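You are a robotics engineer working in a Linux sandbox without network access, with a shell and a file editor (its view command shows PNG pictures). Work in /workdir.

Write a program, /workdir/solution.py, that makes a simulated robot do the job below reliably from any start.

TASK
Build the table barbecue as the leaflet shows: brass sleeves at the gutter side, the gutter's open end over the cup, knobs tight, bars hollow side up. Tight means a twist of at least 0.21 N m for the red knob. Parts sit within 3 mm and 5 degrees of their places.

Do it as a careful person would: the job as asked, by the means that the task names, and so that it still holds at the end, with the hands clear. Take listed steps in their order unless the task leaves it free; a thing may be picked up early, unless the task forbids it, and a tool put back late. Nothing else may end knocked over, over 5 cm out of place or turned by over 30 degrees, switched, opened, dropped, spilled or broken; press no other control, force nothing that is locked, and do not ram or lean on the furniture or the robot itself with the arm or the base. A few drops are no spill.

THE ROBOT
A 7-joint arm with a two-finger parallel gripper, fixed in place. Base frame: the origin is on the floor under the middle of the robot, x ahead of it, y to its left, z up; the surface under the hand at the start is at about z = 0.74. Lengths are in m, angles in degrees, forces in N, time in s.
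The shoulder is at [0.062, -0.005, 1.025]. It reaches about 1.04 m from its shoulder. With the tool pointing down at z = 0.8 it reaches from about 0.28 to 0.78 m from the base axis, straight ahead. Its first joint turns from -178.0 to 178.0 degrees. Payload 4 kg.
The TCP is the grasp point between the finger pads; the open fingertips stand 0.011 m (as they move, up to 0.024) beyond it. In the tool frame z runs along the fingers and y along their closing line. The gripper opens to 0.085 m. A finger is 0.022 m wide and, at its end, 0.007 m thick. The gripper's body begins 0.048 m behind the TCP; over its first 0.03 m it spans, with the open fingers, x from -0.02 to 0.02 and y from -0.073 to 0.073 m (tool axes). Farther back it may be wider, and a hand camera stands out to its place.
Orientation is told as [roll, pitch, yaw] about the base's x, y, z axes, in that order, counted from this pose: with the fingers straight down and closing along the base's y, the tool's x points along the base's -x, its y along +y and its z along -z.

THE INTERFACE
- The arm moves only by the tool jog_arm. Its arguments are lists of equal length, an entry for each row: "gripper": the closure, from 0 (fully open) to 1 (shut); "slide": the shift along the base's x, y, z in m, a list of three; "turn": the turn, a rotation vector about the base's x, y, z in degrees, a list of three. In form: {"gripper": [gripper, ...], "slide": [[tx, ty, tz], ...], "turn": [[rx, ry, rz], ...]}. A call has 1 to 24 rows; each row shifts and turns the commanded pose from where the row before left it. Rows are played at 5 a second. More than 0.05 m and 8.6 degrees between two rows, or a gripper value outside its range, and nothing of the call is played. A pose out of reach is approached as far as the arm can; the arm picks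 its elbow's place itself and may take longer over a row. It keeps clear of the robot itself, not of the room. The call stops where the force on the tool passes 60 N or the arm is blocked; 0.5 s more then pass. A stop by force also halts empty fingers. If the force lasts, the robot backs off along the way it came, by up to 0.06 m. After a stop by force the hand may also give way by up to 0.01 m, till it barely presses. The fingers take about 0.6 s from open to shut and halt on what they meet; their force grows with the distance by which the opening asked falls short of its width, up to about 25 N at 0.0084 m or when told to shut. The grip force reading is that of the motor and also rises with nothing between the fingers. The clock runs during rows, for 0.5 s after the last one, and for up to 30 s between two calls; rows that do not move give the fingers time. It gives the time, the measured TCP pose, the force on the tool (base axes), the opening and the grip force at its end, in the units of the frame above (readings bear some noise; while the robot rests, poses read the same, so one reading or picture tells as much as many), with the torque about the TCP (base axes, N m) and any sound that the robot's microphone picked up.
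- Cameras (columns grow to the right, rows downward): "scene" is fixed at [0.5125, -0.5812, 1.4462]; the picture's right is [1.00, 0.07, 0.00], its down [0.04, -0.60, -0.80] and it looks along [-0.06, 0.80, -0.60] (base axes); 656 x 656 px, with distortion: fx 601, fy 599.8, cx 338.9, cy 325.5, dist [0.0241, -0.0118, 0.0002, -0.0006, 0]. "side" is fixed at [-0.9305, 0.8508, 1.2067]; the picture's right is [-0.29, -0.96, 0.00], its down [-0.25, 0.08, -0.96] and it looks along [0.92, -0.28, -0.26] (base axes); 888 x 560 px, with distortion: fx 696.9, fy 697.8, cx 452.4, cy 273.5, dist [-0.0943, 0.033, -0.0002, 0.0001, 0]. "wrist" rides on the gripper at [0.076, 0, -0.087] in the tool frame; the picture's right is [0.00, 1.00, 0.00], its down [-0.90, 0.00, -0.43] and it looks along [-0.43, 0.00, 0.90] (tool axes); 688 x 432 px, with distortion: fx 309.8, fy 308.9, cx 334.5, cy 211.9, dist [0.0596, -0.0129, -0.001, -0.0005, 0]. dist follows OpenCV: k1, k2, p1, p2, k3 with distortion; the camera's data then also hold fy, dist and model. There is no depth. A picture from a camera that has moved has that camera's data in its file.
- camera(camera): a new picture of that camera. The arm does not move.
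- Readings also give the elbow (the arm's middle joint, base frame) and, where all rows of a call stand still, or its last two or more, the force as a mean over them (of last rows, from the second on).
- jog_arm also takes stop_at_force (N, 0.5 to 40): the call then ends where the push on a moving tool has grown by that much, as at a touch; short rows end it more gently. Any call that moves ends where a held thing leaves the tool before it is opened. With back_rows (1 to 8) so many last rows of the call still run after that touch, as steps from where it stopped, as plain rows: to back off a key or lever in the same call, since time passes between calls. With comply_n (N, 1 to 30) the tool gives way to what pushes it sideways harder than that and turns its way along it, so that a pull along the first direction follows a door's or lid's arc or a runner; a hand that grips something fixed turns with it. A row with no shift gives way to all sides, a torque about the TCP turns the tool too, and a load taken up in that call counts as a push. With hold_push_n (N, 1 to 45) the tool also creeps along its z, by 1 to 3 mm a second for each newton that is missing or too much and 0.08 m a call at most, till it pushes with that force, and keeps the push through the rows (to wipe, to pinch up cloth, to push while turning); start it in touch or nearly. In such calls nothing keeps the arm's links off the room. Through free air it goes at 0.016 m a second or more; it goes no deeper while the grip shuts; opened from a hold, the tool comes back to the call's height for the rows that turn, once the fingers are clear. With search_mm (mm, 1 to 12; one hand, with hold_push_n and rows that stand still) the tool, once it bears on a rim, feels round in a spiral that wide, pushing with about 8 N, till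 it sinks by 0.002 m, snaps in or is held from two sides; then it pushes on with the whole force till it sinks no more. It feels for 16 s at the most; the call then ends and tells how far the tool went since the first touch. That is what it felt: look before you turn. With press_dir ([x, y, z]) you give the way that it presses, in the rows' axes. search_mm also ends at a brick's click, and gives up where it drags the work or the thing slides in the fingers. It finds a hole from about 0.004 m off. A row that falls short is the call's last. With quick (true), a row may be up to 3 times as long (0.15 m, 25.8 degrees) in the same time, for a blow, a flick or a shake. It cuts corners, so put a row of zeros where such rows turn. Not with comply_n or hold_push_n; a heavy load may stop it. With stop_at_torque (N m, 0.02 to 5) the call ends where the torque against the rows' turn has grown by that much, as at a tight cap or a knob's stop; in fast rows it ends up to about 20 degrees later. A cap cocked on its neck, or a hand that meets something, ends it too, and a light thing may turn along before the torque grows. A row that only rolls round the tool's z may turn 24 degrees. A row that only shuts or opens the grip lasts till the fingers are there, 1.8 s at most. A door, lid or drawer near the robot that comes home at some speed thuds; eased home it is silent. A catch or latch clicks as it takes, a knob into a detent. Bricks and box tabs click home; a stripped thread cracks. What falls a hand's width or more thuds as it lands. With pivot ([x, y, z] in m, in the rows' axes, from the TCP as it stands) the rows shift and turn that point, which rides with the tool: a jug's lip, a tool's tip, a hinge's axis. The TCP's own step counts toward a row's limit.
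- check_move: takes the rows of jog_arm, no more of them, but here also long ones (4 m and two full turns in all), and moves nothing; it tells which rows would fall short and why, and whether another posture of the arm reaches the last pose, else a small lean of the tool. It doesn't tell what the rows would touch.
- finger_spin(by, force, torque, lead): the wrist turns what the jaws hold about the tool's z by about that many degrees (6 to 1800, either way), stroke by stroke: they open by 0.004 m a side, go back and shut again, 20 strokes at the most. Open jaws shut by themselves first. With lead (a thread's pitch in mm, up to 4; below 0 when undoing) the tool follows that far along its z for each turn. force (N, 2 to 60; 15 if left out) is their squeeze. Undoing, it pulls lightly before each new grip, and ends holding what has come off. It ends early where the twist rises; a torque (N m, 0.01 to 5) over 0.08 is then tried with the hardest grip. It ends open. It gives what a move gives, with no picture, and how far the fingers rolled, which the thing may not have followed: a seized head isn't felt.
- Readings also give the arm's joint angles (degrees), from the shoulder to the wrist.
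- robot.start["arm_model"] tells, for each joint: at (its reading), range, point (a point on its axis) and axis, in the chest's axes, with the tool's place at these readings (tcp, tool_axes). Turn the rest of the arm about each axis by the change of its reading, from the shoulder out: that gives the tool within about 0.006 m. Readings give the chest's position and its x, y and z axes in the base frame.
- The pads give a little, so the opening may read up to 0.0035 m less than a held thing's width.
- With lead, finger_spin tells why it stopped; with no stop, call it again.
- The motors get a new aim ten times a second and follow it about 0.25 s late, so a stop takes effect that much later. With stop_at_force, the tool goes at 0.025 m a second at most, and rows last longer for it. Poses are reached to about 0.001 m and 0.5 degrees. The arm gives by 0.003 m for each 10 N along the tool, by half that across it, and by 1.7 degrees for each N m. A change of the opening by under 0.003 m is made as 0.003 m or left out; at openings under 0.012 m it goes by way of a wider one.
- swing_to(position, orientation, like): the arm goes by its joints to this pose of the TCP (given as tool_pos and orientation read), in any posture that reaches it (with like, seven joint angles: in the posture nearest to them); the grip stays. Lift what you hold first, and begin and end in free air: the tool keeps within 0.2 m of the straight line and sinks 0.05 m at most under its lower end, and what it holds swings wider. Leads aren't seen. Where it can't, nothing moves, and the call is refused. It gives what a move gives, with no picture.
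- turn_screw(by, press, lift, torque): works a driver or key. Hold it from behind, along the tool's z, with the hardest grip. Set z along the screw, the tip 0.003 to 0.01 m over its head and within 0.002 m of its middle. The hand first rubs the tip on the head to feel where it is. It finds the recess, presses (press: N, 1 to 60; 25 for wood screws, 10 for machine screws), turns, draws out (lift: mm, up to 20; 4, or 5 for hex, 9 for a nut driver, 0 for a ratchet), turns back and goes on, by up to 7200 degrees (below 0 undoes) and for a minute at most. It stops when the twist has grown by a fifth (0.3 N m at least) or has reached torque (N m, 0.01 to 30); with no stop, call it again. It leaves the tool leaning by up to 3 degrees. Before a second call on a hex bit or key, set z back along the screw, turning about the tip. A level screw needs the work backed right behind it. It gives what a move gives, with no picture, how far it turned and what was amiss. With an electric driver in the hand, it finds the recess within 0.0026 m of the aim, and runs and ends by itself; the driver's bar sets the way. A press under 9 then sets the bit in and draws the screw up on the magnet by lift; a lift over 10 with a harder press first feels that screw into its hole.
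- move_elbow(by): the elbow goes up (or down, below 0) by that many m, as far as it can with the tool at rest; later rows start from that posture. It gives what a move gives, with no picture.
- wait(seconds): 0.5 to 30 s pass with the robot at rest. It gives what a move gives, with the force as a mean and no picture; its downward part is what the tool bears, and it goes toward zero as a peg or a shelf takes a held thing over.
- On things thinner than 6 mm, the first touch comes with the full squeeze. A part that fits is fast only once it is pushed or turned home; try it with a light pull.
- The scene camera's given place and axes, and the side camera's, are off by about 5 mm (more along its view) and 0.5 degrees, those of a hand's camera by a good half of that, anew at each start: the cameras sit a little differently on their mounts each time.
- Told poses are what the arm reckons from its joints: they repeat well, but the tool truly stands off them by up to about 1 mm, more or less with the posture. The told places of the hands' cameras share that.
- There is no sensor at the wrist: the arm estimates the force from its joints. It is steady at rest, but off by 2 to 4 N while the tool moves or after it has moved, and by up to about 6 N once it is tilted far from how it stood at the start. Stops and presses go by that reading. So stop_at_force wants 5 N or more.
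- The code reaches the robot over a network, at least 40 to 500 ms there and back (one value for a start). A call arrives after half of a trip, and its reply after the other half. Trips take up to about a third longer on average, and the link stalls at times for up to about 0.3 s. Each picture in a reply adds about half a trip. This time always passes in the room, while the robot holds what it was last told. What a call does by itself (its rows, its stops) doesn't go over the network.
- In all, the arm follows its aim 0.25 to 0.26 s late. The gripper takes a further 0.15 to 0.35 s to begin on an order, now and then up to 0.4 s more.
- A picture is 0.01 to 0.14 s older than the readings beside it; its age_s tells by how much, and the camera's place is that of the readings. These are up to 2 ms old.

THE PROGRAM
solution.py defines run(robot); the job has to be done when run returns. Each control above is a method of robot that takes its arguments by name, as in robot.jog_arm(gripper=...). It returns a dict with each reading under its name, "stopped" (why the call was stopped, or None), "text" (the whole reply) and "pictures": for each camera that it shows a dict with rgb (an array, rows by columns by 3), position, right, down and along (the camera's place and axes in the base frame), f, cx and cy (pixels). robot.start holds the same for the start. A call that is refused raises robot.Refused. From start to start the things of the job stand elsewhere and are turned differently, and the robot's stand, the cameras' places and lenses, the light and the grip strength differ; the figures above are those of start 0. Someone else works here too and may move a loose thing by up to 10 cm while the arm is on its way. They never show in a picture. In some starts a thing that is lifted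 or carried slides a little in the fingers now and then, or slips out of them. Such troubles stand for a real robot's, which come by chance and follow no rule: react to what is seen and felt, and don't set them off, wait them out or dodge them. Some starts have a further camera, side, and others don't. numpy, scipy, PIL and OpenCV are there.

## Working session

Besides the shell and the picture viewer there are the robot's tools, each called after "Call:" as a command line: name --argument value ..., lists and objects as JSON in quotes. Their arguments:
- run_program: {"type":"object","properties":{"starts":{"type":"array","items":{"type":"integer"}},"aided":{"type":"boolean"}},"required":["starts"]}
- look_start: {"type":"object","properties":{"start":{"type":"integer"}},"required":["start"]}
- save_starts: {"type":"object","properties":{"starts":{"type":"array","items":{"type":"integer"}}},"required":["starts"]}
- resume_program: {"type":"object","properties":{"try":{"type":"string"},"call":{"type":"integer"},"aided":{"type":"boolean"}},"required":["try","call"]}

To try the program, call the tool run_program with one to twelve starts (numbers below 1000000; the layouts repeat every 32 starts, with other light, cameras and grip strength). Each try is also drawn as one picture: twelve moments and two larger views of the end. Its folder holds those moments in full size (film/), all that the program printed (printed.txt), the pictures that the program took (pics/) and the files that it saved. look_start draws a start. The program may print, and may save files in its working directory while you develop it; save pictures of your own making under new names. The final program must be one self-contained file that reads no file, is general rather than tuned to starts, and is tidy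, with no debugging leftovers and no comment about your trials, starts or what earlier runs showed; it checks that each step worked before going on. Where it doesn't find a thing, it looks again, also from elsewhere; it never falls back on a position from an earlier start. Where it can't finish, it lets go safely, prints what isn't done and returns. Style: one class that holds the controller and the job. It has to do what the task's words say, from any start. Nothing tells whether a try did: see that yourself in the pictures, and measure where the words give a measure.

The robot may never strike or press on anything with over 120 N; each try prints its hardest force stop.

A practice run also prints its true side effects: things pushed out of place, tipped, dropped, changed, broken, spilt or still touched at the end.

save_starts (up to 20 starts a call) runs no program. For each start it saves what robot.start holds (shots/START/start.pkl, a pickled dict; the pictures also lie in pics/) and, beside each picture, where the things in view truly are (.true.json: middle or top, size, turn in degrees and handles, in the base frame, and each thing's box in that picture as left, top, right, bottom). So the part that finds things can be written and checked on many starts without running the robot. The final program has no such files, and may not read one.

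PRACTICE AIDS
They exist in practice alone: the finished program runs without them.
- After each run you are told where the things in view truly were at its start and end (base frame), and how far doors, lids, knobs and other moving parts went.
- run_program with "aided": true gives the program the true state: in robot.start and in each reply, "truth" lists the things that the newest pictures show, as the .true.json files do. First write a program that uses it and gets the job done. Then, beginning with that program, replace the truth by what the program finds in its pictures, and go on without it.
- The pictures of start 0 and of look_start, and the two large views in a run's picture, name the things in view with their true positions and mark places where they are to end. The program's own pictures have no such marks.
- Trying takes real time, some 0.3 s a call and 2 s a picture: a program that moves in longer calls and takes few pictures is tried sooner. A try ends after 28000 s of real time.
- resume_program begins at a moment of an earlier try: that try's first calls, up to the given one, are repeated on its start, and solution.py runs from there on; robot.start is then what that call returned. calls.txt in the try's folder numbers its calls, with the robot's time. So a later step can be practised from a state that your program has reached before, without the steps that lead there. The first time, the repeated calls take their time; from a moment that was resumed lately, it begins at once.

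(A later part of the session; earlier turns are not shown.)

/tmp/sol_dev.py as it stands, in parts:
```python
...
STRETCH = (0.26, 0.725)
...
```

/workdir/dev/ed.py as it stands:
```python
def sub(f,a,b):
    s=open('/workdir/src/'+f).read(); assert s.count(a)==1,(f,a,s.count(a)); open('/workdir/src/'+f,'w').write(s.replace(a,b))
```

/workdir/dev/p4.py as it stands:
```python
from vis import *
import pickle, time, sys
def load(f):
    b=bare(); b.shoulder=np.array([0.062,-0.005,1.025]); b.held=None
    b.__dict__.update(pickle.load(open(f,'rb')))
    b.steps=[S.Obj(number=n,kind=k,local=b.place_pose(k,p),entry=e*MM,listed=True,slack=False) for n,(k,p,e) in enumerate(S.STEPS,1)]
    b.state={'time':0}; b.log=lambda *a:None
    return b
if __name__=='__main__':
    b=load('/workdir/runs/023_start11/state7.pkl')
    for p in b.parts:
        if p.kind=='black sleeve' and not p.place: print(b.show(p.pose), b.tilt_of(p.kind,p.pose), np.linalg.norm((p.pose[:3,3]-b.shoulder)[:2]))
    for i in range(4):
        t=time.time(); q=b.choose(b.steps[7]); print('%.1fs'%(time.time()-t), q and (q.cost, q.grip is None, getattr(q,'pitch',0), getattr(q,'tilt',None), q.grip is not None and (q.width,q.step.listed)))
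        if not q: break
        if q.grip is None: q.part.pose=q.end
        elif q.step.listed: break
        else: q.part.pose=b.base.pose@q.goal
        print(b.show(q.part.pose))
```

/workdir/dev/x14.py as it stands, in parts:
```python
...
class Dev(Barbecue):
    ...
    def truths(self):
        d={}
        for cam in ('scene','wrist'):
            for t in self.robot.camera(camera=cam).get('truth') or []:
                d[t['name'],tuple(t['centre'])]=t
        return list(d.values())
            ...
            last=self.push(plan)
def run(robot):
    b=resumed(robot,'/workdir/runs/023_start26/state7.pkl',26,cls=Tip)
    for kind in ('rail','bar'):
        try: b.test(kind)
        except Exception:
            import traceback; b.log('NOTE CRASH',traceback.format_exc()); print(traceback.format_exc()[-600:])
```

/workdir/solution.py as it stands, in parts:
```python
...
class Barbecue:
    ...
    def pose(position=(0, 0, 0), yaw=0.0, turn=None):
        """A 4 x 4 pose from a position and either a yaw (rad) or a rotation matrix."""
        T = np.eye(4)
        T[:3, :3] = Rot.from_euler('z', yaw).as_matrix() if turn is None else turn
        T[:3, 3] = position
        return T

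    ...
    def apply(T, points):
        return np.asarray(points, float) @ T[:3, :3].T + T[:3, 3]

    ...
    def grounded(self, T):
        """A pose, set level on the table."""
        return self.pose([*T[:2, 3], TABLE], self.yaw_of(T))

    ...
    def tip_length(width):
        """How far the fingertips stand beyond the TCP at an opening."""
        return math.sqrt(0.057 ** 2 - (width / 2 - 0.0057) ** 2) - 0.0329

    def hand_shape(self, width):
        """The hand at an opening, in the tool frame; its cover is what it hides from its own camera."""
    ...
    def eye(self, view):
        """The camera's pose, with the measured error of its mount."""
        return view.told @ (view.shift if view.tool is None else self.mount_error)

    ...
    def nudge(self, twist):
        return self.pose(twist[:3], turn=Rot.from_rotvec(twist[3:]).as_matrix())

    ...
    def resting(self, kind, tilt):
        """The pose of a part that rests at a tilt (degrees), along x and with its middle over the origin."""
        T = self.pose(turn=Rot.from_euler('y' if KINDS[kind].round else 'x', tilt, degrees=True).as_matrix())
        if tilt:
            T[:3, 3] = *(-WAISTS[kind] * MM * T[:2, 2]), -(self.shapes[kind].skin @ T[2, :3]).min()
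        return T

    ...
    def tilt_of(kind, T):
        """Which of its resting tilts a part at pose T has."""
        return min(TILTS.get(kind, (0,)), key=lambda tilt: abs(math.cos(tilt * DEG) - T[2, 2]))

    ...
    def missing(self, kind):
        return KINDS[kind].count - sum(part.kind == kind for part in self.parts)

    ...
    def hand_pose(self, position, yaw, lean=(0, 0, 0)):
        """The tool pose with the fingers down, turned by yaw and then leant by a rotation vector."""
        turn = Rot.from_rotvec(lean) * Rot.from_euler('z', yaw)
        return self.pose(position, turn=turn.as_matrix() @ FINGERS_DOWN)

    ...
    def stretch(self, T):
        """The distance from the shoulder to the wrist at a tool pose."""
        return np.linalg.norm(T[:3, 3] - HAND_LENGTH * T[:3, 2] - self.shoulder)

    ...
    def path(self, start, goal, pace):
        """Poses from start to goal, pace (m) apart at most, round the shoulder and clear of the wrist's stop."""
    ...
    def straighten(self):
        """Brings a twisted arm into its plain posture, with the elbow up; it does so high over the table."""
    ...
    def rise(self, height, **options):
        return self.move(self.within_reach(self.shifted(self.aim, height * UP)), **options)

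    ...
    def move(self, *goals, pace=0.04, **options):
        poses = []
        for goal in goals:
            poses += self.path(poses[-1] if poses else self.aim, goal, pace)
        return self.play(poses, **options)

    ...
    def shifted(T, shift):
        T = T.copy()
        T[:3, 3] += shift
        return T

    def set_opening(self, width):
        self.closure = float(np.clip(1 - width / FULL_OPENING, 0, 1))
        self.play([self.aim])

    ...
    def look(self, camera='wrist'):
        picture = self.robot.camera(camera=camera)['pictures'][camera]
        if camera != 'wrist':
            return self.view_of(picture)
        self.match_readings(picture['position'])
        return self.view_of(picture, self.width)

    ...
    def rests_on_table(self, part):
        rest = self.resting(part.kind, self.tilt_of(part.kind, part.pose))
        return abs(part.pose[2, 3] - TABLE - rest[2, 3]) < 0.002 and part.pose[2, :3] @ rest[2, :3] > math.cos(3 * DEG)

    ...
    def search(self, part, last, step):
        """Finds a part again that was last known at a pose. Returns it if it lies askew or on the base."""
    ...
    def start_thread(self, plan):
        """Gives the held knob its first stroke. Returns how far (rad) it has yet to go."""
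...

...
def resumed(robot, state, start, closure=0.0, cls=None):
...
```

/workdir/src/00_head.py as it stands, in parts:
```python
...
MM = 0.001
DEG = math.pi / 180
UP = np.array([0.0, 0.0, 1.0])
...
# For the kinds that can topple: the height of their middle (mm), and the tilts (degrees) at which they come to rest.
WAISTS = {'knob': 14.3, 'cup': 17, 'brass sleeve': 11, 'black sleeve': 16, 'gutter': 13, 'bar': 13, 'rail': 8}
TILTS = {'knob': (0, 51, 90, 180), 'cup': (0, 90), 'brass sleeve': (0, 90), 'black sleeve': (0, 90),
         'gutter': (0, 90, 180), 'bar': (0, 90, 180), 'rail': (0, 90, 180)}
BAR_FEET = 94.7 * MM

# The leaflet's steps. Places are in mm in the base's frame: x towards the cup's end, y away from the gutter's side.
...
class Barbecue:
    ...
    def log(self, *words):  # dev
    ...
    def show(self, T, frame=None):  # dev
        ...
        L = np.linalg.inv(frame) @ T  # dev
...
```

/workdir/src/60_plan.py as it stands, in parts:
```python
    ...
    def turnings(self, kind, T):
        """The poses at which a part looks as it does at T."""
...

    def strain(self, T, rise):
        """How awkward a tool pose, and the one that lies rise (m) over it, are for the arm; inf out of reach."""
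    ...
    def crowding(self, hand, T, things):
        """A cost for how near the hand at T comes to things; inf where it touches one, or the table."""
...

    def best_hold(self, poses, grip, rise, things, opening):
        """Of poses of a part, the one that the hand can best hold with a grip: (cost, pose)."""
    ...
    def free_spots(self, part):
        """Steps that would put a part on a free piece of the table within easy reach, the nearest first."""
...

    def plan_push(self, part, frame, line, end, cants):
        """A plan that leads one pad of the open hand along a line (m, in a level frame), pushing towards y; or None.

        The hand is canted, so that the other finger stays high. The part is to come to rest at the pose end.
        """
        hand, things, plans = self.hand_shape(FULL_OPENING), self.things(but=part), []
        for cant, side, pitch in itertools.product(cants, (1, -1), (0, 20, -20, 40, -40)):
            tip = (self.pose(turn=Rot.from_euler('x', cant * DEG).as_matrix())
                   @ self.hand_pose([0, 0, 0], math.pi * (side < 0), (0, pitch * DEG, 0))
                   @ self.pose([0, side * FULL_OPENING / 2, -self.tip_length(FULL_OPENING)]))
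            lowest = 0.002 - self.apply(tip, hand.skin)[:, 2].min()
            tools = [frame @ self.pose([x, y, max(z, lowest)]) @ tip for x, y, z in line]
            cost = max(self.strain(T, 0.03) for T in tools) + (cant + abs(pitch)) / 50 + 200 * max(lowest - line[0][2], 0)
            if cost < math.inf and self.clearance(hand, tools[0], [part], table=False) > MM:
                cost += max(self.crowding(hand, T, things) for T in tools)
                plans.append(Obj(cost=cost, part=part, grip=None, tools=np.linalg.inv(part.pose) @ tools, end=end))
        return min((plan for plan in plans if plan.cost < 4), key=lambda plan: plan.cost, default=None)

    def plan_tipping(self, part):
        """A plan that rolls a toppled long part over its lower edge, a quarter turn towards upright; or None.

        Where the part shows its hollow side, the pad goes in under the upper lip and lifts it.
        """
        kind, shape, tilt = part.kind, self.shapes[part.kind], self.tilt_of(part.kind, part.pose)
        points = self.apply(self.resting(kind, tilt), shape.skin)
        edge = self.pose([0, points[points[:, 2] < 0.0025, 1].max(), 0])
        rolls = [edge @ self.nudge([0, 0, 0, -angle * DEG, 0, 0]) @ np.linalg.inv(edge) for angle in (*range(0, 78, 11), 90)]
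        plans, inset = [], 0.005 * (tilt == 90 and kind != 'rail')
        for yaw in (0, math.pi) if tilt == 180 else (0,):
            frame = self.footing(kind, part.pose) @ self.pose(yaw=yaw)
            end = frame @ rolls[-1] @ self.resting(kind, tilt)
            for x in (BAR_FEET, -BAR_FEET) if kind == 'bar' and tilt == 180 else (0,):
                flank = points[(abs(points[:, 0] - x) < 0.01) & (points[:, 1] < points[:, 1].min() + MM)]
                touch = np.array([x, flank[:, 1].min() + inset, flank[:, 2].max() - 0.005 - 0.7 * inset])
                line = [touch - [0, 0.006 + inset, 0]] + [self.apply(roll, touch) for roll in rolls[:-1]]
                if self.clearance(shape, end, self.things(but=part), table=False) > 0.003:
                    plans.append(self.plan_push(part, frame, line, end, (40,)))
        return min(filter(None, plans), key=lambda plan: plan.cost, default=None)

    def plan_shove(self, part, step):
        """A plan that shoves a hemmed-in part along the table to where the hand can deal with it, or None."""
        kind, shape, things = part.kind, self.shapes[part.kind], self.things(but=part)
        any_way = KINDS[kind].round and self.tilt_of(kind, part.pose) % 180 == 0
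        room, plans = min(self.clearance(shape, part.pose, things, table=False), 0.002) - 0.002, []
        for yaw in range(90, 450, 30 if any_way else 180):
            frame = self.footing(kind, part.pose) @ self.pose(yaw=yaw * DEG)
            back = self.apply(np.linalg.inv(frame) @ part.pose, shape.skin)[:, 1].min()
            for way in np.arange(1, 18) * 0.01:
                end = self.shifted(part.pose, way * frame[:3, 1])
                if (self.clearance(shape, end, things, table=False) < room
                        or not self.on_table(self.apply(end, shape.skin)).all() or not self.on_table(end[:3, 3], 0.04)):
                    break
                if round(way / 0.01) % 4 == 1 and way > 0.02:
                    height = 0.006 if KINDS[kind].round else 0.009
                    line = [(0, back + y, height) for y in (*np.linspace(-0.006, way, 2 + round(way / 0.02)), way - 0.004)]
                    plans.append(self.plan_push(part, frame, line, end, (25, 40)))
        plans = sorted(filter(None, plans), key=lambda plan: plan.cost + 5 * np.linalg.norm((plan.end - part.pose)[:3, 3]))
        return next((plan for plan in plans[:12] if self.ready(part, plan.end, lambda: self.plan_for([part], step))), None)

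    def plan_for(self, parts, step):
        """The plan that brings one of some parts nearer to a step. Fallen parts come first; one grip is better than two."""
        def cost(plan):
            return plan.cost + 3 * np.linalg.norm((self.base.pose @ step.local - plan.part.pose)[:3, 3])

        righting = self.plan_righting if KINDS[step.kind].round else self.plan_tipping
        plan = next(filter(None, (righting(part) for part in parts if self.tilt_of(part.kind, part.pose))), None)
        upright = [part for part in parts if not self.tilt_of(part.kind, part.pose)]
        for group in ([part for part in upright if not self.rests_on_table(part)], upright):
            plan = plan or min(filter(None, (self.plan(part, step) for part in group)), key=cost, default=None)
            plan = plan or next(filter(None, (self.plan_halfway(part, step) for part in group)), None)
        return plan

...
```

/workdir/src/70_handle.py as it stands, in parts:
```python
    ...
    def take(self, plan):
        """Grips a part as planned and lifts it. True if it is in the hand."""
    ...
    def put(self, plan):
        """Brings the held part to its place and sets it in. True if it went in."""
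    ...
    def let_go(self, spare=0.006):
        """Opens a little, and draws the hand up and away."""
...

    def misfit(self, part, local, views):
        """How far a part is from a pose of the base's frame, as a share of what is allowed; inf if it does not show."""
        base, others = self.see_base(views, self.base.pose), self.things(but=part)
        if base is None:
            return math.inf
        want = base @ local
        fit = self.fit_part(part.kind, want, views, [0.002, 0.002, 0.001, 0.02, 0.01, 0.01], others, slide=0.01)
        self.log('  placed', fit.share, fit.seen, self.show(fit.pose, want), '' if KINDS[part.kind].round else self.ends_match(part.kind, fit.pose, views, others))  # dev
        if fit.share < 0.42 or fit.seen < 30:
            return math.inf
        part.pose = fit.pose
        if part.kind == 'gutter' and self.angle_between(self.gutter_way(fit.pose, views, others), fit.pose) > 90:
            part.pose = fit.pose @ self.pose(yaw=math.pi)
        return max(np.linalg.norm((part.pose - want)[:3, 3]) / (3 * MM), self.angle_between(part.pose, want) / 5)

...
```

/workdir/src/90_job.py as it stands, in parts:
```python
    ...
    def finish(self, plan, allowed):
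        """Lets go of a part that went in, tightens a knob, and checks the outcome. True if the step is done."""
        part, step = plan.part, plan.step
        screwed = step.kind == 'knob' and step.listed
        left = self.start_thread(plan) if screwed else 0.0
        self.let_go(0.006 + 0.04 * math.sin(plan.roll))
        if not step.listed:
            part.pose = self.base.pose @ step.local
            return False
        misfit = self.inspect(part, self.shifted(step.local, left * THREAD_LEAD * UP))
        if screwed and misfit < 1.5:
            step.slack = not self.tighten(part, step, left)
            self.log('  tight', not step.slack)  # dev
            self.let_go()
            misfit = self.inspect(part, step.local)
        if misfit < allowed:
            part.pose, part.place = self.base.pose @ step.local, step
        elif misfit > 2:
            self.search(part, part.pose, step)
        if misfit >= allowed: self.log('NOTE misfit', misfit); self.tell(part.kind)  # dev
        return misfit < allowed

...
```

```bash
cd /workdir && grep -v "^ *[0-9.]*     [a-z]* *[a-z]* [0-9]" runs/027_start26/log.txt | cut -c1-200; cat runs/027_start26/printed.txt | tail
```

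```text
 377.6   recheck 0.857 337 [0.8 -0.3 0.0 | -0.00 0.00 -0.00] 53.691
 379.8   recheck 0.673 236 [0.1 0.3 0.0 | -0.00 -0.00 0.02] 0.000
 385.7   down 0.164 [-0.4 -0.1 -0.2 | 0.20 -0.10 0.15] [-0.1, 0.7, -1.5]
 386.8   shut 18.000 33.000 [0.0, 0.6, -1.5]
 387.9   lifted None 18.000 [-0.1, 0.2, -3.6] [0.06, 0.01, -0.13]
 393.4   held 0.751 189 [-0.3 0.4 0.9 | -0.10 0.13 0.08] px 2.173 27.706
 397.8   held 0.794 189 [-0.3 0.4 0.9 | -0.09 0.18 0.11] px 2.191 23.884
 401.2   over [0.8 4.3 2.3 | -0.10 -0.21 -0.32] [-1.4, 0.8, -2.2]
 402.2 NOTE j [ -38.   63.  -18.  121. -111.   50.   99.]
 416.2 NOTE askew ['0.43/1543', '0.39/1496', '0.43/1543']
 416.2     fallen rail ['0.40 0.00', '0.40 0.00', '0.90 0.00', '0.60 0.00']
 416.2 rescan {}
 416.2 NOTE truth rail [[328, -254, 9, 90, -45.0]]
 416.2 NOTE seen 0 [(90, '[326.6 -263.1 9.0 | 90.00 0.00 -179.91]')]
 416.2 NOTE push rail tilt 90 1.613 [326.6 -263.1 9.0 | 90.00 0.00 -179.91] [326.7 -272.1 0.0 | 0.00 0.00 -179.91]
 432.8   recheck 0.766 241 [0.1 0.0 0.9 | -0.00 -0.05 -0.00] 0.000
 442.9 NOTE pushed None [0.4 0.6 -0.1 | 0.00 0.06 0.08] [2.6, 0.7, 1.8]
 455.4 NOTE askew ['0.38/1432', '0.38/1431', '0.38/1432']
 455.4     fallen rail ['0.37 0.00', '0.37 0.00', '0.78 0.00', '0.59 0.00']
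 455.4 rescan {}
 455.4 NOTE truth rail [[327, -283, 9, 90, -43.0]]
 455.4 NOTE seen 0 [(90, '[327.6 -291.7 9.0 | 90.00 0.00 -177.52]')]
 455.4 NOTE push rail tilt 90 1.610 [327.6 -291.7 9.0 | 90.00 0.00 -177.52] [328.0 -300.7 0.0 | -0.00 0.00 -177.52]
 471.6   recheck 0.783 240 [0.2 0.0 0.8 | 0.00 -0.04 0.00] 0.000
 481.2 NOTE pushed None [-1.2 -0.3 0.3 | -0.10 -0.13 0.12] [2.6, 1.3, 2.9]
 492.8 NOTE askew ['0.35/1542', '0.34/1463', '0.34/1542']
 492.8     fallen rail ['0.35 0.00', '0.37 0.00', '0.74 0.00', '0.55 0.00']
 492.8 rescan {}
 492.8 NOTE truth rail [[330, -312, 9, 90, -38.0]]
 492.8 NOTE seen 0 [(90, '[330.0 -320.2 9.0 | 90.00 0.00 -173.37]')]
 492.8 NOTE push rail tilt 90 1.607 [330.0 -320.2 9.0 | 90.00 0.00 -173.37] [331.0 -329.1 0.0 | -0.00 0.00 -173.37]
 508.4   recheck 0.783 242 [-0.0 0.0 0.8 | 0.00 -0.07 -0.00] 0.000
 517.6 NOTE pushed None [-1.3 -0.3 -0.4 | 0.09 -0.02 0.02] [2.0, 0.9, 1.7]
 529.4 NOTE askew ['0.28/1516', '0.28/1550', '0.28/1501']
 529.4 rescan {'rail': 1}
 558.2     fallen rail ['0.77 0.00', '0.77 0.00', '0.46 0.00', '0.62 0.00']
 558.2     fallen bar ['0.77 0.00', '0.77 0.00', '0.52 0.00', '0.33 0.00']
 558.2     fallen bar ['0.79 0.00', '0.79 0.00', '0.62 0.00', '0.38 0.00']
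 558.2     fallen bar ['0.75 0.00', '0.75 0.00', '0.35 0.00', '0.25 0.00']
 558.2     fallen bar ['0.78 0.00', '0.78 0.00', '0.52 0.00', '0.34 0.00']
 558.2     fallen rail ['0.02 0.00', '0.14 0.00', '0.27 0.00', '0.28 0.00']
 558.2     fallen rail ['0.05 0.00', '0.17 0.00', '0.30 0.00', '0.34 0.00']
 558.2     fallen rail ['0.05 0.00', '0.19 0.00', '0.30 0.00', '0.33 0.00']
 558.2     fallen rail ['0.23 0.00', '0.23 0.00', '0.32 0.00', '0.26 0.00']
 558.2 rescan {'rail': 1}
 589.0     fallen bar ['0.79 0.00', '0.79 0.00', '0.59 0.00', '0.35 0.00']
 589.0     fallen rail ['0.73 0.00', '0.73 0.00', '0.46 0.00', '0.65 0.00']
 589.0     fallen knob ['0.58 0.00', '0.58 0.00', '0.39 0.00', '0.30 0.01', '0.26 0.00']
 589.0     fallen rail ['0.06 0.00', '0.06 0.00', '0.11 0.00', '0.13 0.00']
 589.0     fallen rail ['0.07 0.00', '0.13 0.00', '0.20 0.00', '0.22 0.00']
 589.0     fallen rail ['0.04 0.00', '0.08 0.00', '0.14 0.00', '0.14 0.00']
 589.0     fallen knob ['0.58 0.00', '0.58 0.00', '0.39 0.00', '0.32 0.01', '0.27 0.00']
 589.0 rescan {'rail': 1}
 589.0 NOTE truth rail []
 589.0 NOTE seen 1 []
 610.6   recheck 0.891 898 [0.2 0.6 0.0 | -0.00 -0.00 -0.01] 8.977
 612.8   recheck 0.851 852 [-0.7 0.4 0.0 | -0.00 -0.00 0.03] 0.000
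 618.0   down -0.353 [-0.4 -0.3 0.4 | -0.20 -0.00 -0.06] [0.0, 1.3, 0.0]
 619.2   shut 24.000 32.300 [0.0, 2.5, -0.6]
 620.1   lifted None 24.000 [-0.9, 1.7, -2.3] [-0.18, -0.19, -0.18]
 628.9   held 0.591 728 [-0.1 0.4 1.3 | 0.11 0.57 -0.07] px 2.167 0.000
 632.5   held 0.601 730 [-0.1 0.4 1.2 | 0.09 0.59 -0.07] px 2.104 0.000
 635.9   over [0.4 5.7 3.3 | 0.10 -0.34 -0.27] [-0.8, 1.3, -3.0]
 637.1 NOTE j [  18.   65.   20.  137. -141.   93.   89.]
 652.6 NOTE travel fell short [  -3.   80. -120.   81.  -92. -117.  175.]
 664.9 NOTE straightened [  -3.   78. -121.   80.  -93. -118.  176.] [ 22.  12.  -7.  88.   2.  79. 118.] None
 668.1 NOTE askew ['0.67/2721', '0.43/2469', '0.31/2722']
 668.1     fallen bar ['0.47 0.00', '0.65 0.00', '0.44 0.00', '0.45 0.00']
 668.1     fallen rail ['0.02 0.00', '0.09 0.00', '0.14 0.00', '0.16 0.00']
 668.1 rescan {'rail': 1}
 701.9     fallen bar ['0.80 0.00', '0.80 0.00', '0.48 0.00', '0.21 0.00']
 701.9     fallen bar ['0.76 0.00', '0.76 0.00', '0.53 0.00', '0.39 0.00']
 701.9     fallen bar ['0.77 0.00', '0.77 0.00', '0.62 0.00', '0.41 0.00']
 701.9     fallen bar ['0.76 0.00', '0.76 0.00', '0.46 0.00', '0.34 0.00']
 701.9     fallen bar ['0.66 0.00', '0.67 0.00', '0.54 0.00', '0.53 0.00']
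 701.9     fallen rail ['0.02 0.00', '0.14 0.00', '0.26 0.00', '0.28 0.00']
 701.9     fallen rail ['0.04 0.00', '0.16 0.00', '0.30 0.00', '0.32 0.00']
 701.9     fallen rail ['0.04 0.00', '0.17 0.00', '0.31 0.00', '0.32 0.00']
 701.9     fallen rail ['0.23 0.00', '0.23 0.00', '0.32 0.00', '0.26 0.00']
 701.9 rescan {'rail': 1}
 734.2     fallen bar ['0.79 0.00', '0.79 0.00', '0.60 0.00', '0.34 0.00']
 734.2     fallen rail ['0.74 0.00', '0.74 0.00', '0.44 0.00', '0.66 0.00']
 734.2     fallen bar ['0.80 0.00', '0.80 0.00', '0.44 0.00', '0.37 0.00']
 734.2     fallen bar ['0.80 0.00', '0.80 0.00', '0.55 0.00', '0.40 0.00']
 734.2     fallen knob ['0.57 0.00', '0.57 0.00', '0.39 0.00', '0.29 0.01', '0.23 0.00']
 734.2     fallen bar ['0.53 0.00', '0.53 0.00', '0.42 0.00', '0.47 0.00']
 734.2     fallen bar ['0.53 0.00', '0.53 0.00', '0.42 0.00', '0.47 0.00']
 734.2     fallen bar ['0.20 0.00', '0.19 0.00', '0.14 0.00', '0.14 0.00']
 734.2     fallen bar ['0.13 0.00', '0.17 0.00', '0.12 0.00', '0.23 0.00']
 734.2     fallen bar ['0.17 0.00', '0.17 0.00', '0.18 0.00', '0.11 0.00']
 734.2     fallen bar ['0.19 0.00', '0.19 0.00', '0.22 0.00', '0.16 0.00']
 734.2     fallen bar ['0.18 0.00', '0.19 0.00', '0.23 0.00', '0.11 0.00']
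 734.2     fallen rail ['0.24 0.00', '0.24 0.00', '0.33 0.00', '0.38 0.00']
 734.2     fallen rail ['0.12 0.00', '0.11 0.00', '0.15 0.00', '0.17 0.00']
 734.2     fallen rail ['0.13 0.00', '0.13 0.00', '0.18 0.00', '0.18 0.00']
 734.2     fallen rail ['0.06 0.00', '0.06 0.00', '0.11 0.00', '0.10 0.00']
 734.2     fallen rail ['0.13 0.00', '0.13 0.00', '0.13 0.00', '0.19 0.00']
 734.2     fallen rail ['0.14 0.00', '0.14 0.00', '0.19 0.00', '0.22 0.00']
 734.2     fallen knob ['0.57 0.00', '0.57 0.00', '0.38 0.00', '0.30 0.01', '0.30 0.00']
 734.2 rescan {'rail': 1}
 734.2 NOTE truth bar [[178, -213, 11, 0, -136.0]]
 734.2 NOTE seen 0 [(0, '[177.1 -214.9 -0.0 | -0.00 -0.00 -0.60]')]
```

```bash
cd /workdir && python - <<'E'
import sys,re; sys.path.insert(0,'dev')
from ed import sub
s=open('src/60_plan.py').read()
a=s.index("    def plan_push("); b=s.index("    def plan_shove(")
new='''    def plan_rolling(self, part):
        """A plan that sets a toppled long part on its edge, so far towards upright that it falls that way; or None."""
        kind, things, tilt = part.kind, self.things(but=part), self.tilt_of(part.kind, part.pose)
        if (kind, tilt) not in SIDE_GRIPS:
            return None
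        rest, (width, height), plans = self.resting(kind, tilt), np.array(SIDE_GRIPS[kind, tilt]) * MM, []
        on_edge = self.nudge([0, 0, 0, -EDGE_ROLL, 0, 0]) @ rest
        for pitch, way in itertools.product(np.arange(0, 46, 15) * DEG, (0, math.pi)):
            tips = self.hand_pose([0, 0, height + 0.008 * math.sin(pitch)], math.pi, (0, -pitch, 0))
            grip = np.linalg.inv(rest) @ self.pose(yaw=way) @ tips @ self.pose([0, 0, -self.tip_length(width)])
            taking, _ = self.best_hold([part.pose], grip, 0.03, things, width + 0.008)
            lowest = min(self.apply(on_edge @ grip, self.hand_shape(width + 0.006).skin)[:, 2].min(),
                         self.apply(on_edge, self.shapes[kind].skin)[:, 2].min() + 0.002)
            for _, spot in zip(range(60 * (taking < math.inf)), self.free_spots(part)):
                goals = [T @ self.shifted(on_edge, (0.0012 - lowest) * UP) for T in self.turnings(kind, self.base.pose @ spot.local)]
                placing, goal = self.best_hold(goals, grip, 0.03, things, width + 0.006)
                if placing < 0.8 and self.crowding(self.hand_shape(width + 0.024), self.drawn_out(goal @ grip), things) < 0.5:
                    spot.local = np.linalg.inv(self.base.pose) @ goal
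                    cost = taking + placing + 2 * pitch + 3 * abs(self.stretch(goal @ grip) - 0.55)
                    plans.append(Obj(cost=cost, part=part, step=spot, grip=grip, width=width, cant=0, roll=0.0,
                                     pitch=round(pitch / DEG),  # dev
                                     way_round=np.eye(4), goal=spot.local))
        return min(plans, key=lambda plan: plan.cost, default=None)

    def drawn_out(self, T):
        """Where the canted hand ends that has let a part go on its edge at tool pose T."""
        return self.shifted(T, 0.012 * math.sin(EDGE_ROLL) * UP - 0.025 * T[:3, 2] * (1, 1, 0))

    def plan_push(self, part, frame, line, end):
        """A plan that leads one pad of the open hand along a line (m, in a level frame), pushing towards y; or None.

        The hand is canted, so that the other finger stays high. The part is to come to rest at the pose end.
        """
'''
old=s[a:b]; body=old[old.index("        hand, things, plans"):old.index("    def plan_tipping")].replace("itertools.product(cants,","itertools.product((25, 40),")
s=s[:a]+new+body+s[b:]
s=s.replace("line, end, (25, 40)))","line, end))").replace("else self.plan_tipping","else self.plan_rolling")
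open('src/60_plan.py','w').write(s)
sub('00_head.py',"BAR_FEET = 94.7 * MM\n","""
# For a long part at a tilt: the width by which it is gripped and the height of the fingertips (mm).
SIDE_GRIPS = {('bar', 90): (16.7, 8.5), ('gutter', 90): (14, 12), ('rail', 90): (16, 12), ('rail', 180): (18, 11)}
EDGE_ROLL = 55 * DEG
""")
sub('70_handle.py','''    def misfit(self, part''','''    def let_fall(self):
        """Lets go of a part that stands on its edge, drawing the lower finger out level from under it."""
        end = self.drawn_out(self.aim)
        for spare in np.arange(1, 7) * 0.004:
            self.rise(0.002 * math.sin(EDGE_ROLL))
            self.set_opening(self.held.width + spare)
        self.held = None
        self.move(end, pace=0.005)
        self.let_go()
        self.straighten()

    def misfit(self, part''')
sub('90_job.py','''        screwed = step.kind == 'knob' and step.listed
        left = self.start_thread(plan) if screwed else 0.0
        self.let_go(0.006 + 0.04 * math.sin(plan.roll))
        if not step.listed:
            part.pose = self.base.pose @ step.local
            return False
''','''        if not step.listed:
            part.pose = self.base.pose @ step.local
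            if self.rests_on_table(part):
                self.let_go()
            else:
                self.let_fall()
                self.search(part, self.grounded(part.pose), step)
            return False
        screwed = step.kind == 'knob'
        left = self.start_thread(plan) if screwed else 0.0
        self.let_go(0.006 + 0.04 * math.sin(plan.roll))
''')
h=open('dev/x9.py').read().split('def run(robot)')[0]
open('dev/x14.py','w').write(h+'''
SIDE_GRIPS['bar',0]=(24,13); SIDE_GRIPS['gutter',0]=(25.8,12); SIDE_GRIPS['rail',0]=(18,11)
class Tip(Dev):
    def truth_of(self,kind):
        B=np.linalg.inv(self.base.pose)
        self.log('NOTE truth',kind,[(self.apply(B,t['centre'])/MM).round().astype(int).tolist()+[t['tilt'],t['yaw']] for t in self.truths() if self.NAMES.get(t['name'],'knob')==kind and np.linalg.norm(np.array(t['centre'][:2])-self.at[:2])<0.08])
    def test(self,kind):
        global EDGE_ROLL
        step=[s for s in self.steps if s.kind==kind][0]
        part=min((p for p in self.parts if p.kind==kind),key=lambda p:np.linalg.norm(p.pose[:2,3]))
        fell=0
        for n in range(5):
            tilt=self.tilt_of(kind,part.pose)
            if fell and not tilt: return
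            fell=fell or tilt
            EDGE_ROLL=(55 if tilt or kind!='rail' else 66)*DEG
            plan=self.plan_rolling(part)
            if not plan: self.log('NO PLAN'); return
            self.straighten()
            self.log('STEP roll',kind,'tilt',tilt,'pitch',plan.pitch,plan.cost,self.show(part.pose),self.show(plan.goal,np.eye(4)))
            if self.take(plan) and self.put(plan):
                self.log('NOTE j',np.round(self.state['joint angles']),self.width/MM); self.look('scene'); self.look()
                self.at=(self.base.pose@plan.goal)[:3,3]; self.finish(plan,1)
            else:
                self.log('FAILED',self.width/MM,self.state['stopped']); last=self.tool@self.held.grip if self.held else part.pose; self.at=last[:3,3]; self.let_go(); self.search(part,last,step)
            self.truth_of(kind)
            near=[p for p in self.parts if p.kind==kind and np.linalg.norm(p.pose[:2,3]-self.at[:2])<0.08]
            self.log('NOTE seen',self.missing(kind),[(self.tilt_of(kind,p.pose),self.show(p.pose)) for p in near])
            if not near: return
            part=min(near,key=lambda p:np.linalg.norm(p.pose[:2,3]-self.at[:2]))
def run(robot):
    b=resumed(robot,'/workdir/runs/023_start26/state7.pkl',26,cls=Tip)
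    for kind in ('bar','rail'):
        try: b.test(kind)
        except Exception:
            import traceback; b.log('NOTE CRASH',traceback.format_exc()); print(traceback.format_exc()[-600:])
''')
E
python dev/mk.py dev/x14.py; cd dev; cat > p5.py <<'E'
from p4 import *
import importlib.util
spec=importlib.util.spec_from_file_location('sol','/workdir/solution.py'); m=importlib.util.module_from_spec(spec); spec.loader.exec_module(m)
b=load('/workdir/runs/023_start26/state7.pkl'); b.__class__=m.Tip
for kind in ('rail','bar'):
  for tilt in (0,90):
    t=time.time(); part=min((p for p in b.parts if p.kind==kind),key=lambda p:np.linalg.norm(p.pose[:2,3]))
    part.pose=part.pose@b.resting(kind,tilt)
    q=b.plan_rolling(part); print(kind,tilt,q and (b.show(q.goal,np.eye(4)),q.pitch,q.cost),time.time()-t)
E
python p5.py
```

```text
rail 0 ('[350.0 -150.0 11.6 | -55.00 0.00 60.00]', 15, np.float64(0.77747702461961)) 4.9677417278289795
rail 90 ('[339.6 -144.0 8.8 | 35.00 0.00 60.00]', 15, np.float64(0.7787432467833993)) 4.269664287567139
bar 0 ('[350.0 -175.0 11.9 | -55.00 0.00 90.00]', 0, np.float64(0.03131072823155859)) 32.24131894111633
bar 90 ('[332.7 -175.0 8.0 | 35.00 -0.00 90.00]', 0, np.float64(0.029024120128183672)) 31.648578643798828
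```

```bash
cd /workdir && python - <<'E'
import sys,re; sys.path.insert(0,'dev')
from ed import sub
s=open('src/60_plan.py').read()
a=s.index("        rest, (width, height), plans ="); b=s.index("    def drawn_out(")
s=s[:a]+'''        rest, (width, height) = self.resting(kind, tilt), np.array(SIDE_GRIPS[kind, tilt]) * MM
        on_edge = self.nudge([0, 0, 0, -EDGE_ROLL, 0, 0]) @ rest
        spots = list(itertools.islice(self.free_spots(part), 60))
        for pitch, way in itertools.product(np.arange(0, 46, 15) * DEG, (0, math.pi)):
            tips = self.hand_pose([0, 0, height + 0.008 * math.sin(pitch)], math.pi, (0, -pitch, 0))
            grip = np.linalg.inv(rest) @ self.pose(yaw=way) @ tips @ self.pose([0, 0, -self.tip_length(width)])
            if self.best_hold([part.pose], grip, 0.03, things, width + 0.008)[0] > 2:
                continue
            lowest = min(self.apply(on_edge @ grip, self.hand_shape(width + 0.006).skin)[:, 2].min(),
                         self.apply(on_edge, self.shapes[kind].skin)[:, 2].min() + 0.002)
            goals = [(T @ self.shifted(on_edge, (0.0012 - lowest) * UP), spot)
                     for spot in spots for T in self.turnings(kind, self.base.pose @ spot.local)]
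            for goal, spot in sorted(goals, key=lambda entry: abs(self.stretch(entry[0] @ grip) - 0.55)):
                if (self.best_hold([goal], grip, 0.03, things, width + 0.006)[0] < 0.8
                        and self.crowding(self.hand_shape(width + 0.024), self.drawn_out(goal @ grip), things) < 0.5):
                    spot.local = np.linalg.inv(self.base.pose) @ goal
                    return Obj(part=part, step=spot, grip=grip, width=width, cant=0, roll=0.0,
                               pitch=round(pitch / DEG), cost=0.0,  # dev
                               way_round=np.eye(4), goal=spot.local)
        return None

'''+s[b:]
open('src/60_plan.py','w').write(s)
E
python dev/mk.py dev/x14.py; cd dev; python p5.py
```

```text
rail 0 ('[275.0 -125.0 10.7 | -55.00 0.00 -150.00]', 0, 0.0) 0.750946044921875
rail 90 ('[281.0 -135.4 8.0 | 35.00 0.00 -150.00]', 0, 0.0) 0.6201186180114746
bar 0 ('[275.0 -125.0 11.9 | -55.00 0.00 -150.00]', 0, 0.0) 7.210136413574219
bar 90 ('[283.6 -140.0 8.0 | 35.00 0.00 -150.00]', 0, 0.0) 7.198698282241821
```

Call:
resume_program --try "023_start26" --call 265 --aided true

```text
start 26: the program ran to its end; ended at 711 s after 181 calls; force stops 0; side effects: none; picture: runs/028_start26/film.png
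truly, at the start (base frame, m): firebrick middle [0.606, 0.2, 0.751], turned 44.0 degrees; firebrick middle [0.683, 0.148, 0.751], turned 46.0 degrees; fat cup middle [0.749, 0.355, 0.757], turned 81.0 degrees; fat gutter middle [0.428, 0.379, 0.75], turned -42.0 degrees; notched rail middle [0.758, 0.099, 0.748], turned 43.0 degrees; short brass sleeve middle [0.276, 0.413, 0.751], turned -123.0 degrees; short brass sleeve middle [0.362, 0.359, 0.751], turned -31.0 degrees; notched rail middle [0.891, 0.098, 0.748], turned 35.0 degrees; long black sleeve middle [0.539, 0.222, 0.756], turned -25.0 degrees; long black sleeve middle [0.515, 0.189, 0.756], turned -44.0 degrees; grill bar middle [0.295, 0.522, 0.751], turned -43.0 degrees; grill bar middle [0.279, 0.579, 0.751], turned -47.0 degrees; grill bar middle [0.287, 0.67, 0.751], turned -46.0 degrees; grill bar middle [0.197, 0.647, 0.751], turned -43.0 degrees; grill bar middle [0.144, 0.672, 0.751], turned -44.0 degrees; grill bar middle [0.126, 0.753, 0.751], turned -44.0 degrees
truly, at the end (base frame, m): firebrick middle [0.593, 0.522, 0.775], turned -45.0 degrees; firebrick middle [0.537, 0.466, 0.775], turned -45.0 degrees; fat cup middle [0.575, 0.318, 0.766], turned 65.0 degrees; fat gutter middle [0.485, 0.413, 0.8], turned -45.0 degrees; notched rail middle [0.878, 0.31, 0.749], turned 134.0 degrees; short brass sleeve middle [0.604, 0.343, 0.801], turned 162.0 degrees; short brass sleeve middle [0.414, 0.535, 0.801], turned -54.0 degrees; notched rail middle [0.891, 0.098, 0.748], turned 35.0 degrees; long black sleeve middle [0.527, 0.647, 0.806], turned -55.0 degrees; long black sleeve middle [0.718, 0.456, 0.806], turned 30.0 degrees; grill bar middle [0.665, 0.184, 0.752], turned 75.0 degrees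; grill bar middle [0.279, 0.579, 0.751], turned -47.0 degrees; grill bar middle [0.287, 0.67, 0.751], turned -46.0 degrees; grill bar middle [0.197, 0.647, 0.751], turned -43.0 degrees; grill bar middle [0.144, 0.672, 0.751], turned -44.0 degrees; grill bar middle [0.126, 0.753, 0.751], turned -44.0 degrees
```

```bash
cd /workdir && grep -v "^ *[0-9.]*     [a-z]* *[a-z]* [0-9]" runs/028_start26/log.txt | grep -v "fallen" | cut -c1-200; cat runs/028_start26/printed.txt | tail
```

```text
 372.4 STEP roll bar tilt 0 pitch 0 0.000 [-210.3 -172.3 0.0 | 0.00 -0.00 91.64] [275.0 -125.0 11.9 | -55.00 0.00 -150.00]
 386.1   recheck 0.909 899 [0.3 0.4 0.0 | -0.00 -0.00 0.07] 9.940
 388.3   recheck 0.873 852 [-0.1 0.3 0.0 | -0.00 -0.00 0.05] 0.000
 393.3   down -0.656 [-0.3 -0.1 0.7 | 0.20 0.20 -0.12] [-0.5, 0.8, -1.3]
 394.4   shut 24.000 33.200 [-0.4, 0.5, 0.4]
 395.4   lifted None 24.000 [-0.9, 0.5, -2.2] [0.07, -0.2, -0.15]
 405.7   held 0.716 770 [-0.2 0.3 0.1 | 0.01 0.39 -0.06] px 0.974 0.000
 407.0   held 0.734 760 [-0.2 0.2 0.4 | -0.02 0.50 -0.06] px 1.032 0.000
 410.4   over [-0.3 -5.2 3.3 | 0.00 -0.12 -0.04] [-1.9, 0.6, -2.8]
 411.6   set -2.764 [0.5 2.6 -1.0 | -0.10 -0.12 -0.04] [-2.5, 0.6, -4.1] None
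 411.6 NOTE j [-40.  96. -81.  83.  51.  38. 146.] 24.000
 434.4 NOTE straightened [-43.  85. -86.  85.  45.  44. 141.] [ 13.  12.  -3.  88.   1.  80. 119.] None
 445.0 NOTE askew ['0.40/2732', '0.34/2587', '0.36/2742']
 445.0 rescan {}
 445.0 NOTE truth bar [[286, -142, 12, 90, 84.0]]
 445.0 NOTE seen 0 [(90, '[279.5 -133.2 12.0 | 90.00 0.00 29.83]')]
 445.0 STEP roll bar tilt 90 pitch 0 0.000 [279.5 -133.2 12.0 | 90.00 0.00 29.83] [283.6 -140.0 8.0 | 35.00 0.00 -150.00]
 463.4   recheck 0.888 494 [0.1 0.0 -0.3 | 0.00 0.02 -0.00] 25.054
 465.0   recheck 0.704 391 [-0.6 0.0 -0.2 | 0.00 0.05 -0.00] 0.000
 470.6   down -0.376 [-0.3 0.1 0.4 | -0.10 0.20 0.32] [0.1, 1.4, 0.1]
 471.8   shut 11.500 22.100 [0.6, 2.7, 2.0]
 471.8 FAILED 11.500 None
 485.1 NOTE askew ['0.22/2454', '0.22/2454', '0.22/2395']
 485.1 rescan {}
 485.1 NOTE truth bar [[287, -144, 12, 90, 75.0]]
 485.1 NOTE seen 0 [(90, '[280.8 -135.1 12.0 | 90.00 0.00 29.69]')]
 485.1 STEP roll bar tilt 90 pitch 0 0.000 [280.8 -135.1 12.0 | 90.00 0.00 29.69] [283.6 -140.0 8.0 | 35.00 0.00 -150.00]
 506.5   recheck 0.908 500 [0.0 0.0 -0.0 | 0.00 0.01 -0.00] 23.156
 508.0   recheck 0.694 391 [-0.2 0.0 -0.5 | 0.00 -0.00 -0.00] 0.000
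 511.1   down 0.022 [0.5 -0.1 -0.0 | 0.00 0.10 -0.17] [-0.1, 1.0, -1.0]
 512.8   shut 11.300 23.700 [0.1, 2.8, 1.2]
 512.8 FAILED 11.300 None
 526.0 NOTE askew ['0.22/2413', '0.23/2453', '0.23/2453']
 526.0 rescan {}
 526.0 NOTE truth bar [[287, -146, 12, 90, 75.0]]
 526.0 NOTE seen 0 [(90, '[281.5 -136.8 12.0 | 90.00 -0.00 29.94]')]
 526.0 STEP roll bar tilt 90 pitch 0 0.000 [281.5 -136.8 12.0 | 90.00 -0.00 29.94] [283.6 -140.0 8.0 | 35.00 0.00 -150.00]
 549.3   recheck 0.916 500 [0.1 0.0 -0.3 | -0.00 0.08 -0.00] 28.647
 550.8   recheck 0.731 391 [-0.5 0.0 -0.4 | 0.00 -0.03 -0.00] 0.000
 556.3   down 0.509 [-0.3 0.1 -0.5 | -0.20 -0.00 -0.08] [-0.2, -0.3, 0.5]
 558.4   shut 11.500 32.700 [-0.7, 1.9, 2.2]
 558.4 FAILED 11.500 None
 571.7 NOTE askew ['0.23/2451', '0.23/2451', '0.23/2451']
 571.7 rescan {}
 571.7 NOTE truth bar [[289, -148, 12, 90, 75.0]]
 571.7 NOTE seen 0 [(90, '[282.6 -138.5 12.0 | 90.00 -0.00 30.25]')]
 571.7 STEP roll bar tilt 90 pitch 0 0.000 [282.6 -138.5 12.0 | 90.00 -0.00 30.25] [283.6 -140.0 8.0 | 35.00 0.00 -150.00]
 594.7   recheck 0.925 498 [0.4 0.0 -0.3 | -0.00 0.04 -0.00] 27.247
 596.8   recheck 0.718 391 [-0.6 0.0 -0.1 | 0.00 0.01 -0.00] 0.000
 602.2   down -1.005 [-0.1 -0.2 1.0 | 0.20 0.00 0.03] [0.7, -0.8, -1.4]
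 603.6   shut 11.500 19.800 [-0.1, 1.4, 2.8]
 603.6 FAILED 11.500 None
 617.2 NOTE askew ['0.25/2492', '0.25/2492', '0.25/2492']
 617.2 rescan {}
 617.2 NOTE truth bar [[290, -149, 12, 90, 75.0]]
 617.2 NOTE seen 0 [(90, '[283.6 -139.8 12.0 | 90.00 -0.00 30.08]')]
 617.2 STEP roll rail tilt 0 pitch 0 0.000 [414.8 -143.9 0.0 | 0.00 0.00 87.90] [350.0 75.0 25.6 | -66.00 0.00 180.00]
 641.2   recheck 0.885 337 [0.8 0.1 -0.0 | -0.00 -0.00 0.00] 59.990
 642.9   recheck 0.694 234 [-0.2 -0.0 0.0 | -0.00 -0.00 0.03] 0.000
 647.7   down 0.016 [0.2 -0.6 -0.0 | -0.20 0.10 0.16] [-0.8, 1.1, -0.2]
 648.9   shut 18.000 32.900 [-1.1, 1.2, -0.3]
 649.9   lifted None 18.000 [-0.3, 1.6, -1.7] [-0.08, -0.07, -0.17]
 656.4   held 0.795 205 [0.1 0.4 0.5 | -0.02 0.35 0.11] px 1.327 32.025
 660.1   held 0.821 205 [0.1 0.3 0.6 | 0.34 0.38 0.10] px 1.176 30.660
 664.0   over [0.2 -5.9 2.3 | 0.10 0.07 -0.14] [-2.5, 0.9, -2.1]
 665.1   set -3.680 [0.7 3.4 -1.6 | 0.10 0.07 -0.14] [-2.0, 0.7, -1.6] None
 665.1 NOTE j [-13.  82. -45.  70.  66. -13.  87.] 18.000
 687.5 NOTE straightened [-19.  71. -52.  78.  68.  -6.  82.] [14. 13. -6. 88.  1. 80. 81.] None
 699.9 NOTE askew ['0.27/1424', '0.29/1397', '0.30/1470']
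 699.9 rescan {}
 699.9 NOTE truth rail [[352, 91, 9, 90, 134.0]]
 699.9 NOTE seen 0 [(90, '[351.0 81.5 9.0 | 90.00 0.00 179.29]')]
 699.9 NO PLAN
```

```bash
cd /workdir && python - <<'E'
import sys,re; sys.path.insert(0,'dev')
from ed import sub
sub('00_head.py',"('bar', 90): (16.7, 8.5)","('bar', 90): (15, 8.5)")
sub('00_head.py',"'bar': 13, 'rail': 8","'bar': 13.6, 'rail': 8")
sub('60_plan.py',"width + 0.008)[0] > 2:","width + 0.008)[0] == math.inf:")
E
python dev/mk.py dev/x14.py; cd dev; cat > p5.py <<'E'
from p4 import *
import importlib.util
spec=importlib.util.spec_from_file_location('sol','/workdir/solution.py'); m=importlib.util.module_from_spec(spec); spec.loader.exec_module(m)
b=load('/workdir/runs/023_start26/state7.pkl'); b.__class__=m.Tip
kind='rail'
t=time.time(); part=min((p for p in b.parts if p.kind==kind),key=lambda p:np.linalg.norm(p.pose[:2,3]))
part.pose=b.base.pose@b.pose([.351,.0905,0],179.3*DEG)@b.resting(kind,90); print(b.show(part.pose))
o=b.best_hold
def bh(poses,*a):
    r=o(poses,*a)
    if poses[0] is part.pose: print(r[0],b.strain(part.pose@a[0],0.03),b.stretch(part.pose@a[0]))
    return r
b.best_hold=bh
q=b.plan_rolling(part); print(kind,q and (b.show(q.goal,np.eye(4)),q.pitch,q.cost),time.time()-t)
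E
python p5.py
```

```text
[350.9 82.5 9.0 | 90.00 0.00 179.30]
inf inf 0.8763928075806088
inf inf 0.8763928075806088
inf inf 0.913177701482068
inf inf 0.845613591417221
inf inf 0.9525696101475534
inf inf 0.8233010828018451
inf inf 0.9916371924867249
inf inf 0.8115981343454949
rail None 1.016587495803833
```

```bash
cd /workdir && python - <<'E'
import sys,re; sys.path.insert(0,'dev')
from ed import sub
sub('60_plan.py',"""        spots = list(itertools.islice(self.free_spots(part), 60))
""","""        spots = [spot for spot in itertools.islice(self.free_spots(part), 60)
                 if self.stretch(self.hand_pose((self.base.pose @ spot.local)[:3, 3], 0)) < STRETCH[1]]
""")
E
python dev/mk.py dev/x14.py
```

```text
(no output)
```

Call:
resume_program --try "023_start26" --call 265 --aided true

```text
start 26: the program ran to its end; ended at 698 s after 195 calls; force stops 0; side effects: none; picture: runs/029_start26/film.png
truly, at the start (base frame, m): firebrick middle [0.606, 0.2, 0.751], turned 44.0 degrees; firebrick middle [0.683, 0.148, 0.751], turned 46.0 degrees; fat cup middle [0.749, 0.355, 0.757], turned 81.0 degrees; fat gutter middle [0.428, 0.379, 0.75], turned -42.0 degrees; notched rail middle [0.758, 0.099, 0.748], turned 43.0 degrees; short brass sleeve middle [0.276, 0.413, 0.751], turned -123.0 degrees; short brass sleeve middle [0.362, 0.359, 0.751], turned -31.0 degrees; notched rail middle [0.891, 0.098, 0.748], turned 35.0 degrees; long black sleeve middle [0.539, 0.222, 0.756], turned -25.0 degrees; long black sleeve middle [0.515, 0.189, 0.756], turned -44.0 degrees; grill bar middle [0.295, 0.522, 0.751], turned -43.0 degrees; grill bar middle [0.279, 0.579, 0.751], turned -47.0 degrees; grill bar middle [0.287,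 0.67, 0.751], turned -46.0 degrees; grill bar middle [0.197, 0.647, 0.751], turned -43.0 degrees; grill bar middle [0.144, 0.672, 0.751], turned -44.0 degrees; grill bar middle [0.126, 0.753, 0.751], turned -44.0 degrees
truly, at the end (base frame, m): firebrick middle [0.593, 0.522, 0.775], turned -45.0 degrees; firebrick middle [0.537, 0.466, 0.775], turned -45.0 degrees; fat cup middle [0.575, 0.318, 0.766], turned 65.0 degrees; fat gutter middle [0.485, 0.413, 0.8], turned -45.0 degrees; notched rail middle [0.665, 0.026, 0.748], turned 134.0 degrees; short brass sleeve middle [0.604, 0.343, 0.801], turned 162.0 degrees; short brass sleeve middle [0.414, 0.535, 0.801], turned -54.0 degrees; notched rail middle [0.891, 0.098, 0.748], turned 35.0 degrees; long black sleeve middle [0.527, 0.647, 0.806], turned -55.0 degrees; long black sleeve middle [0.718, 0.456, 0.806], turned 30.0 degrees; grill bar middle [0.668, 0.197, 0.751], turned -105.0 degrees; grill bar middle [0.279, 0.579, 0.751], turned -47.0 degrees; grill bar middle [0.287, 0.67, 0.751], turned -46.0 degrees; grill bar middle [0.197, 0.647, 0.751], turned -43.0 degrees; grill bar middle [0.144, 0.672, 0.751], turned -44.0 degrees; grill bar middle [0.126, 0.753, 0.751], turned -44.0 degrees
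```

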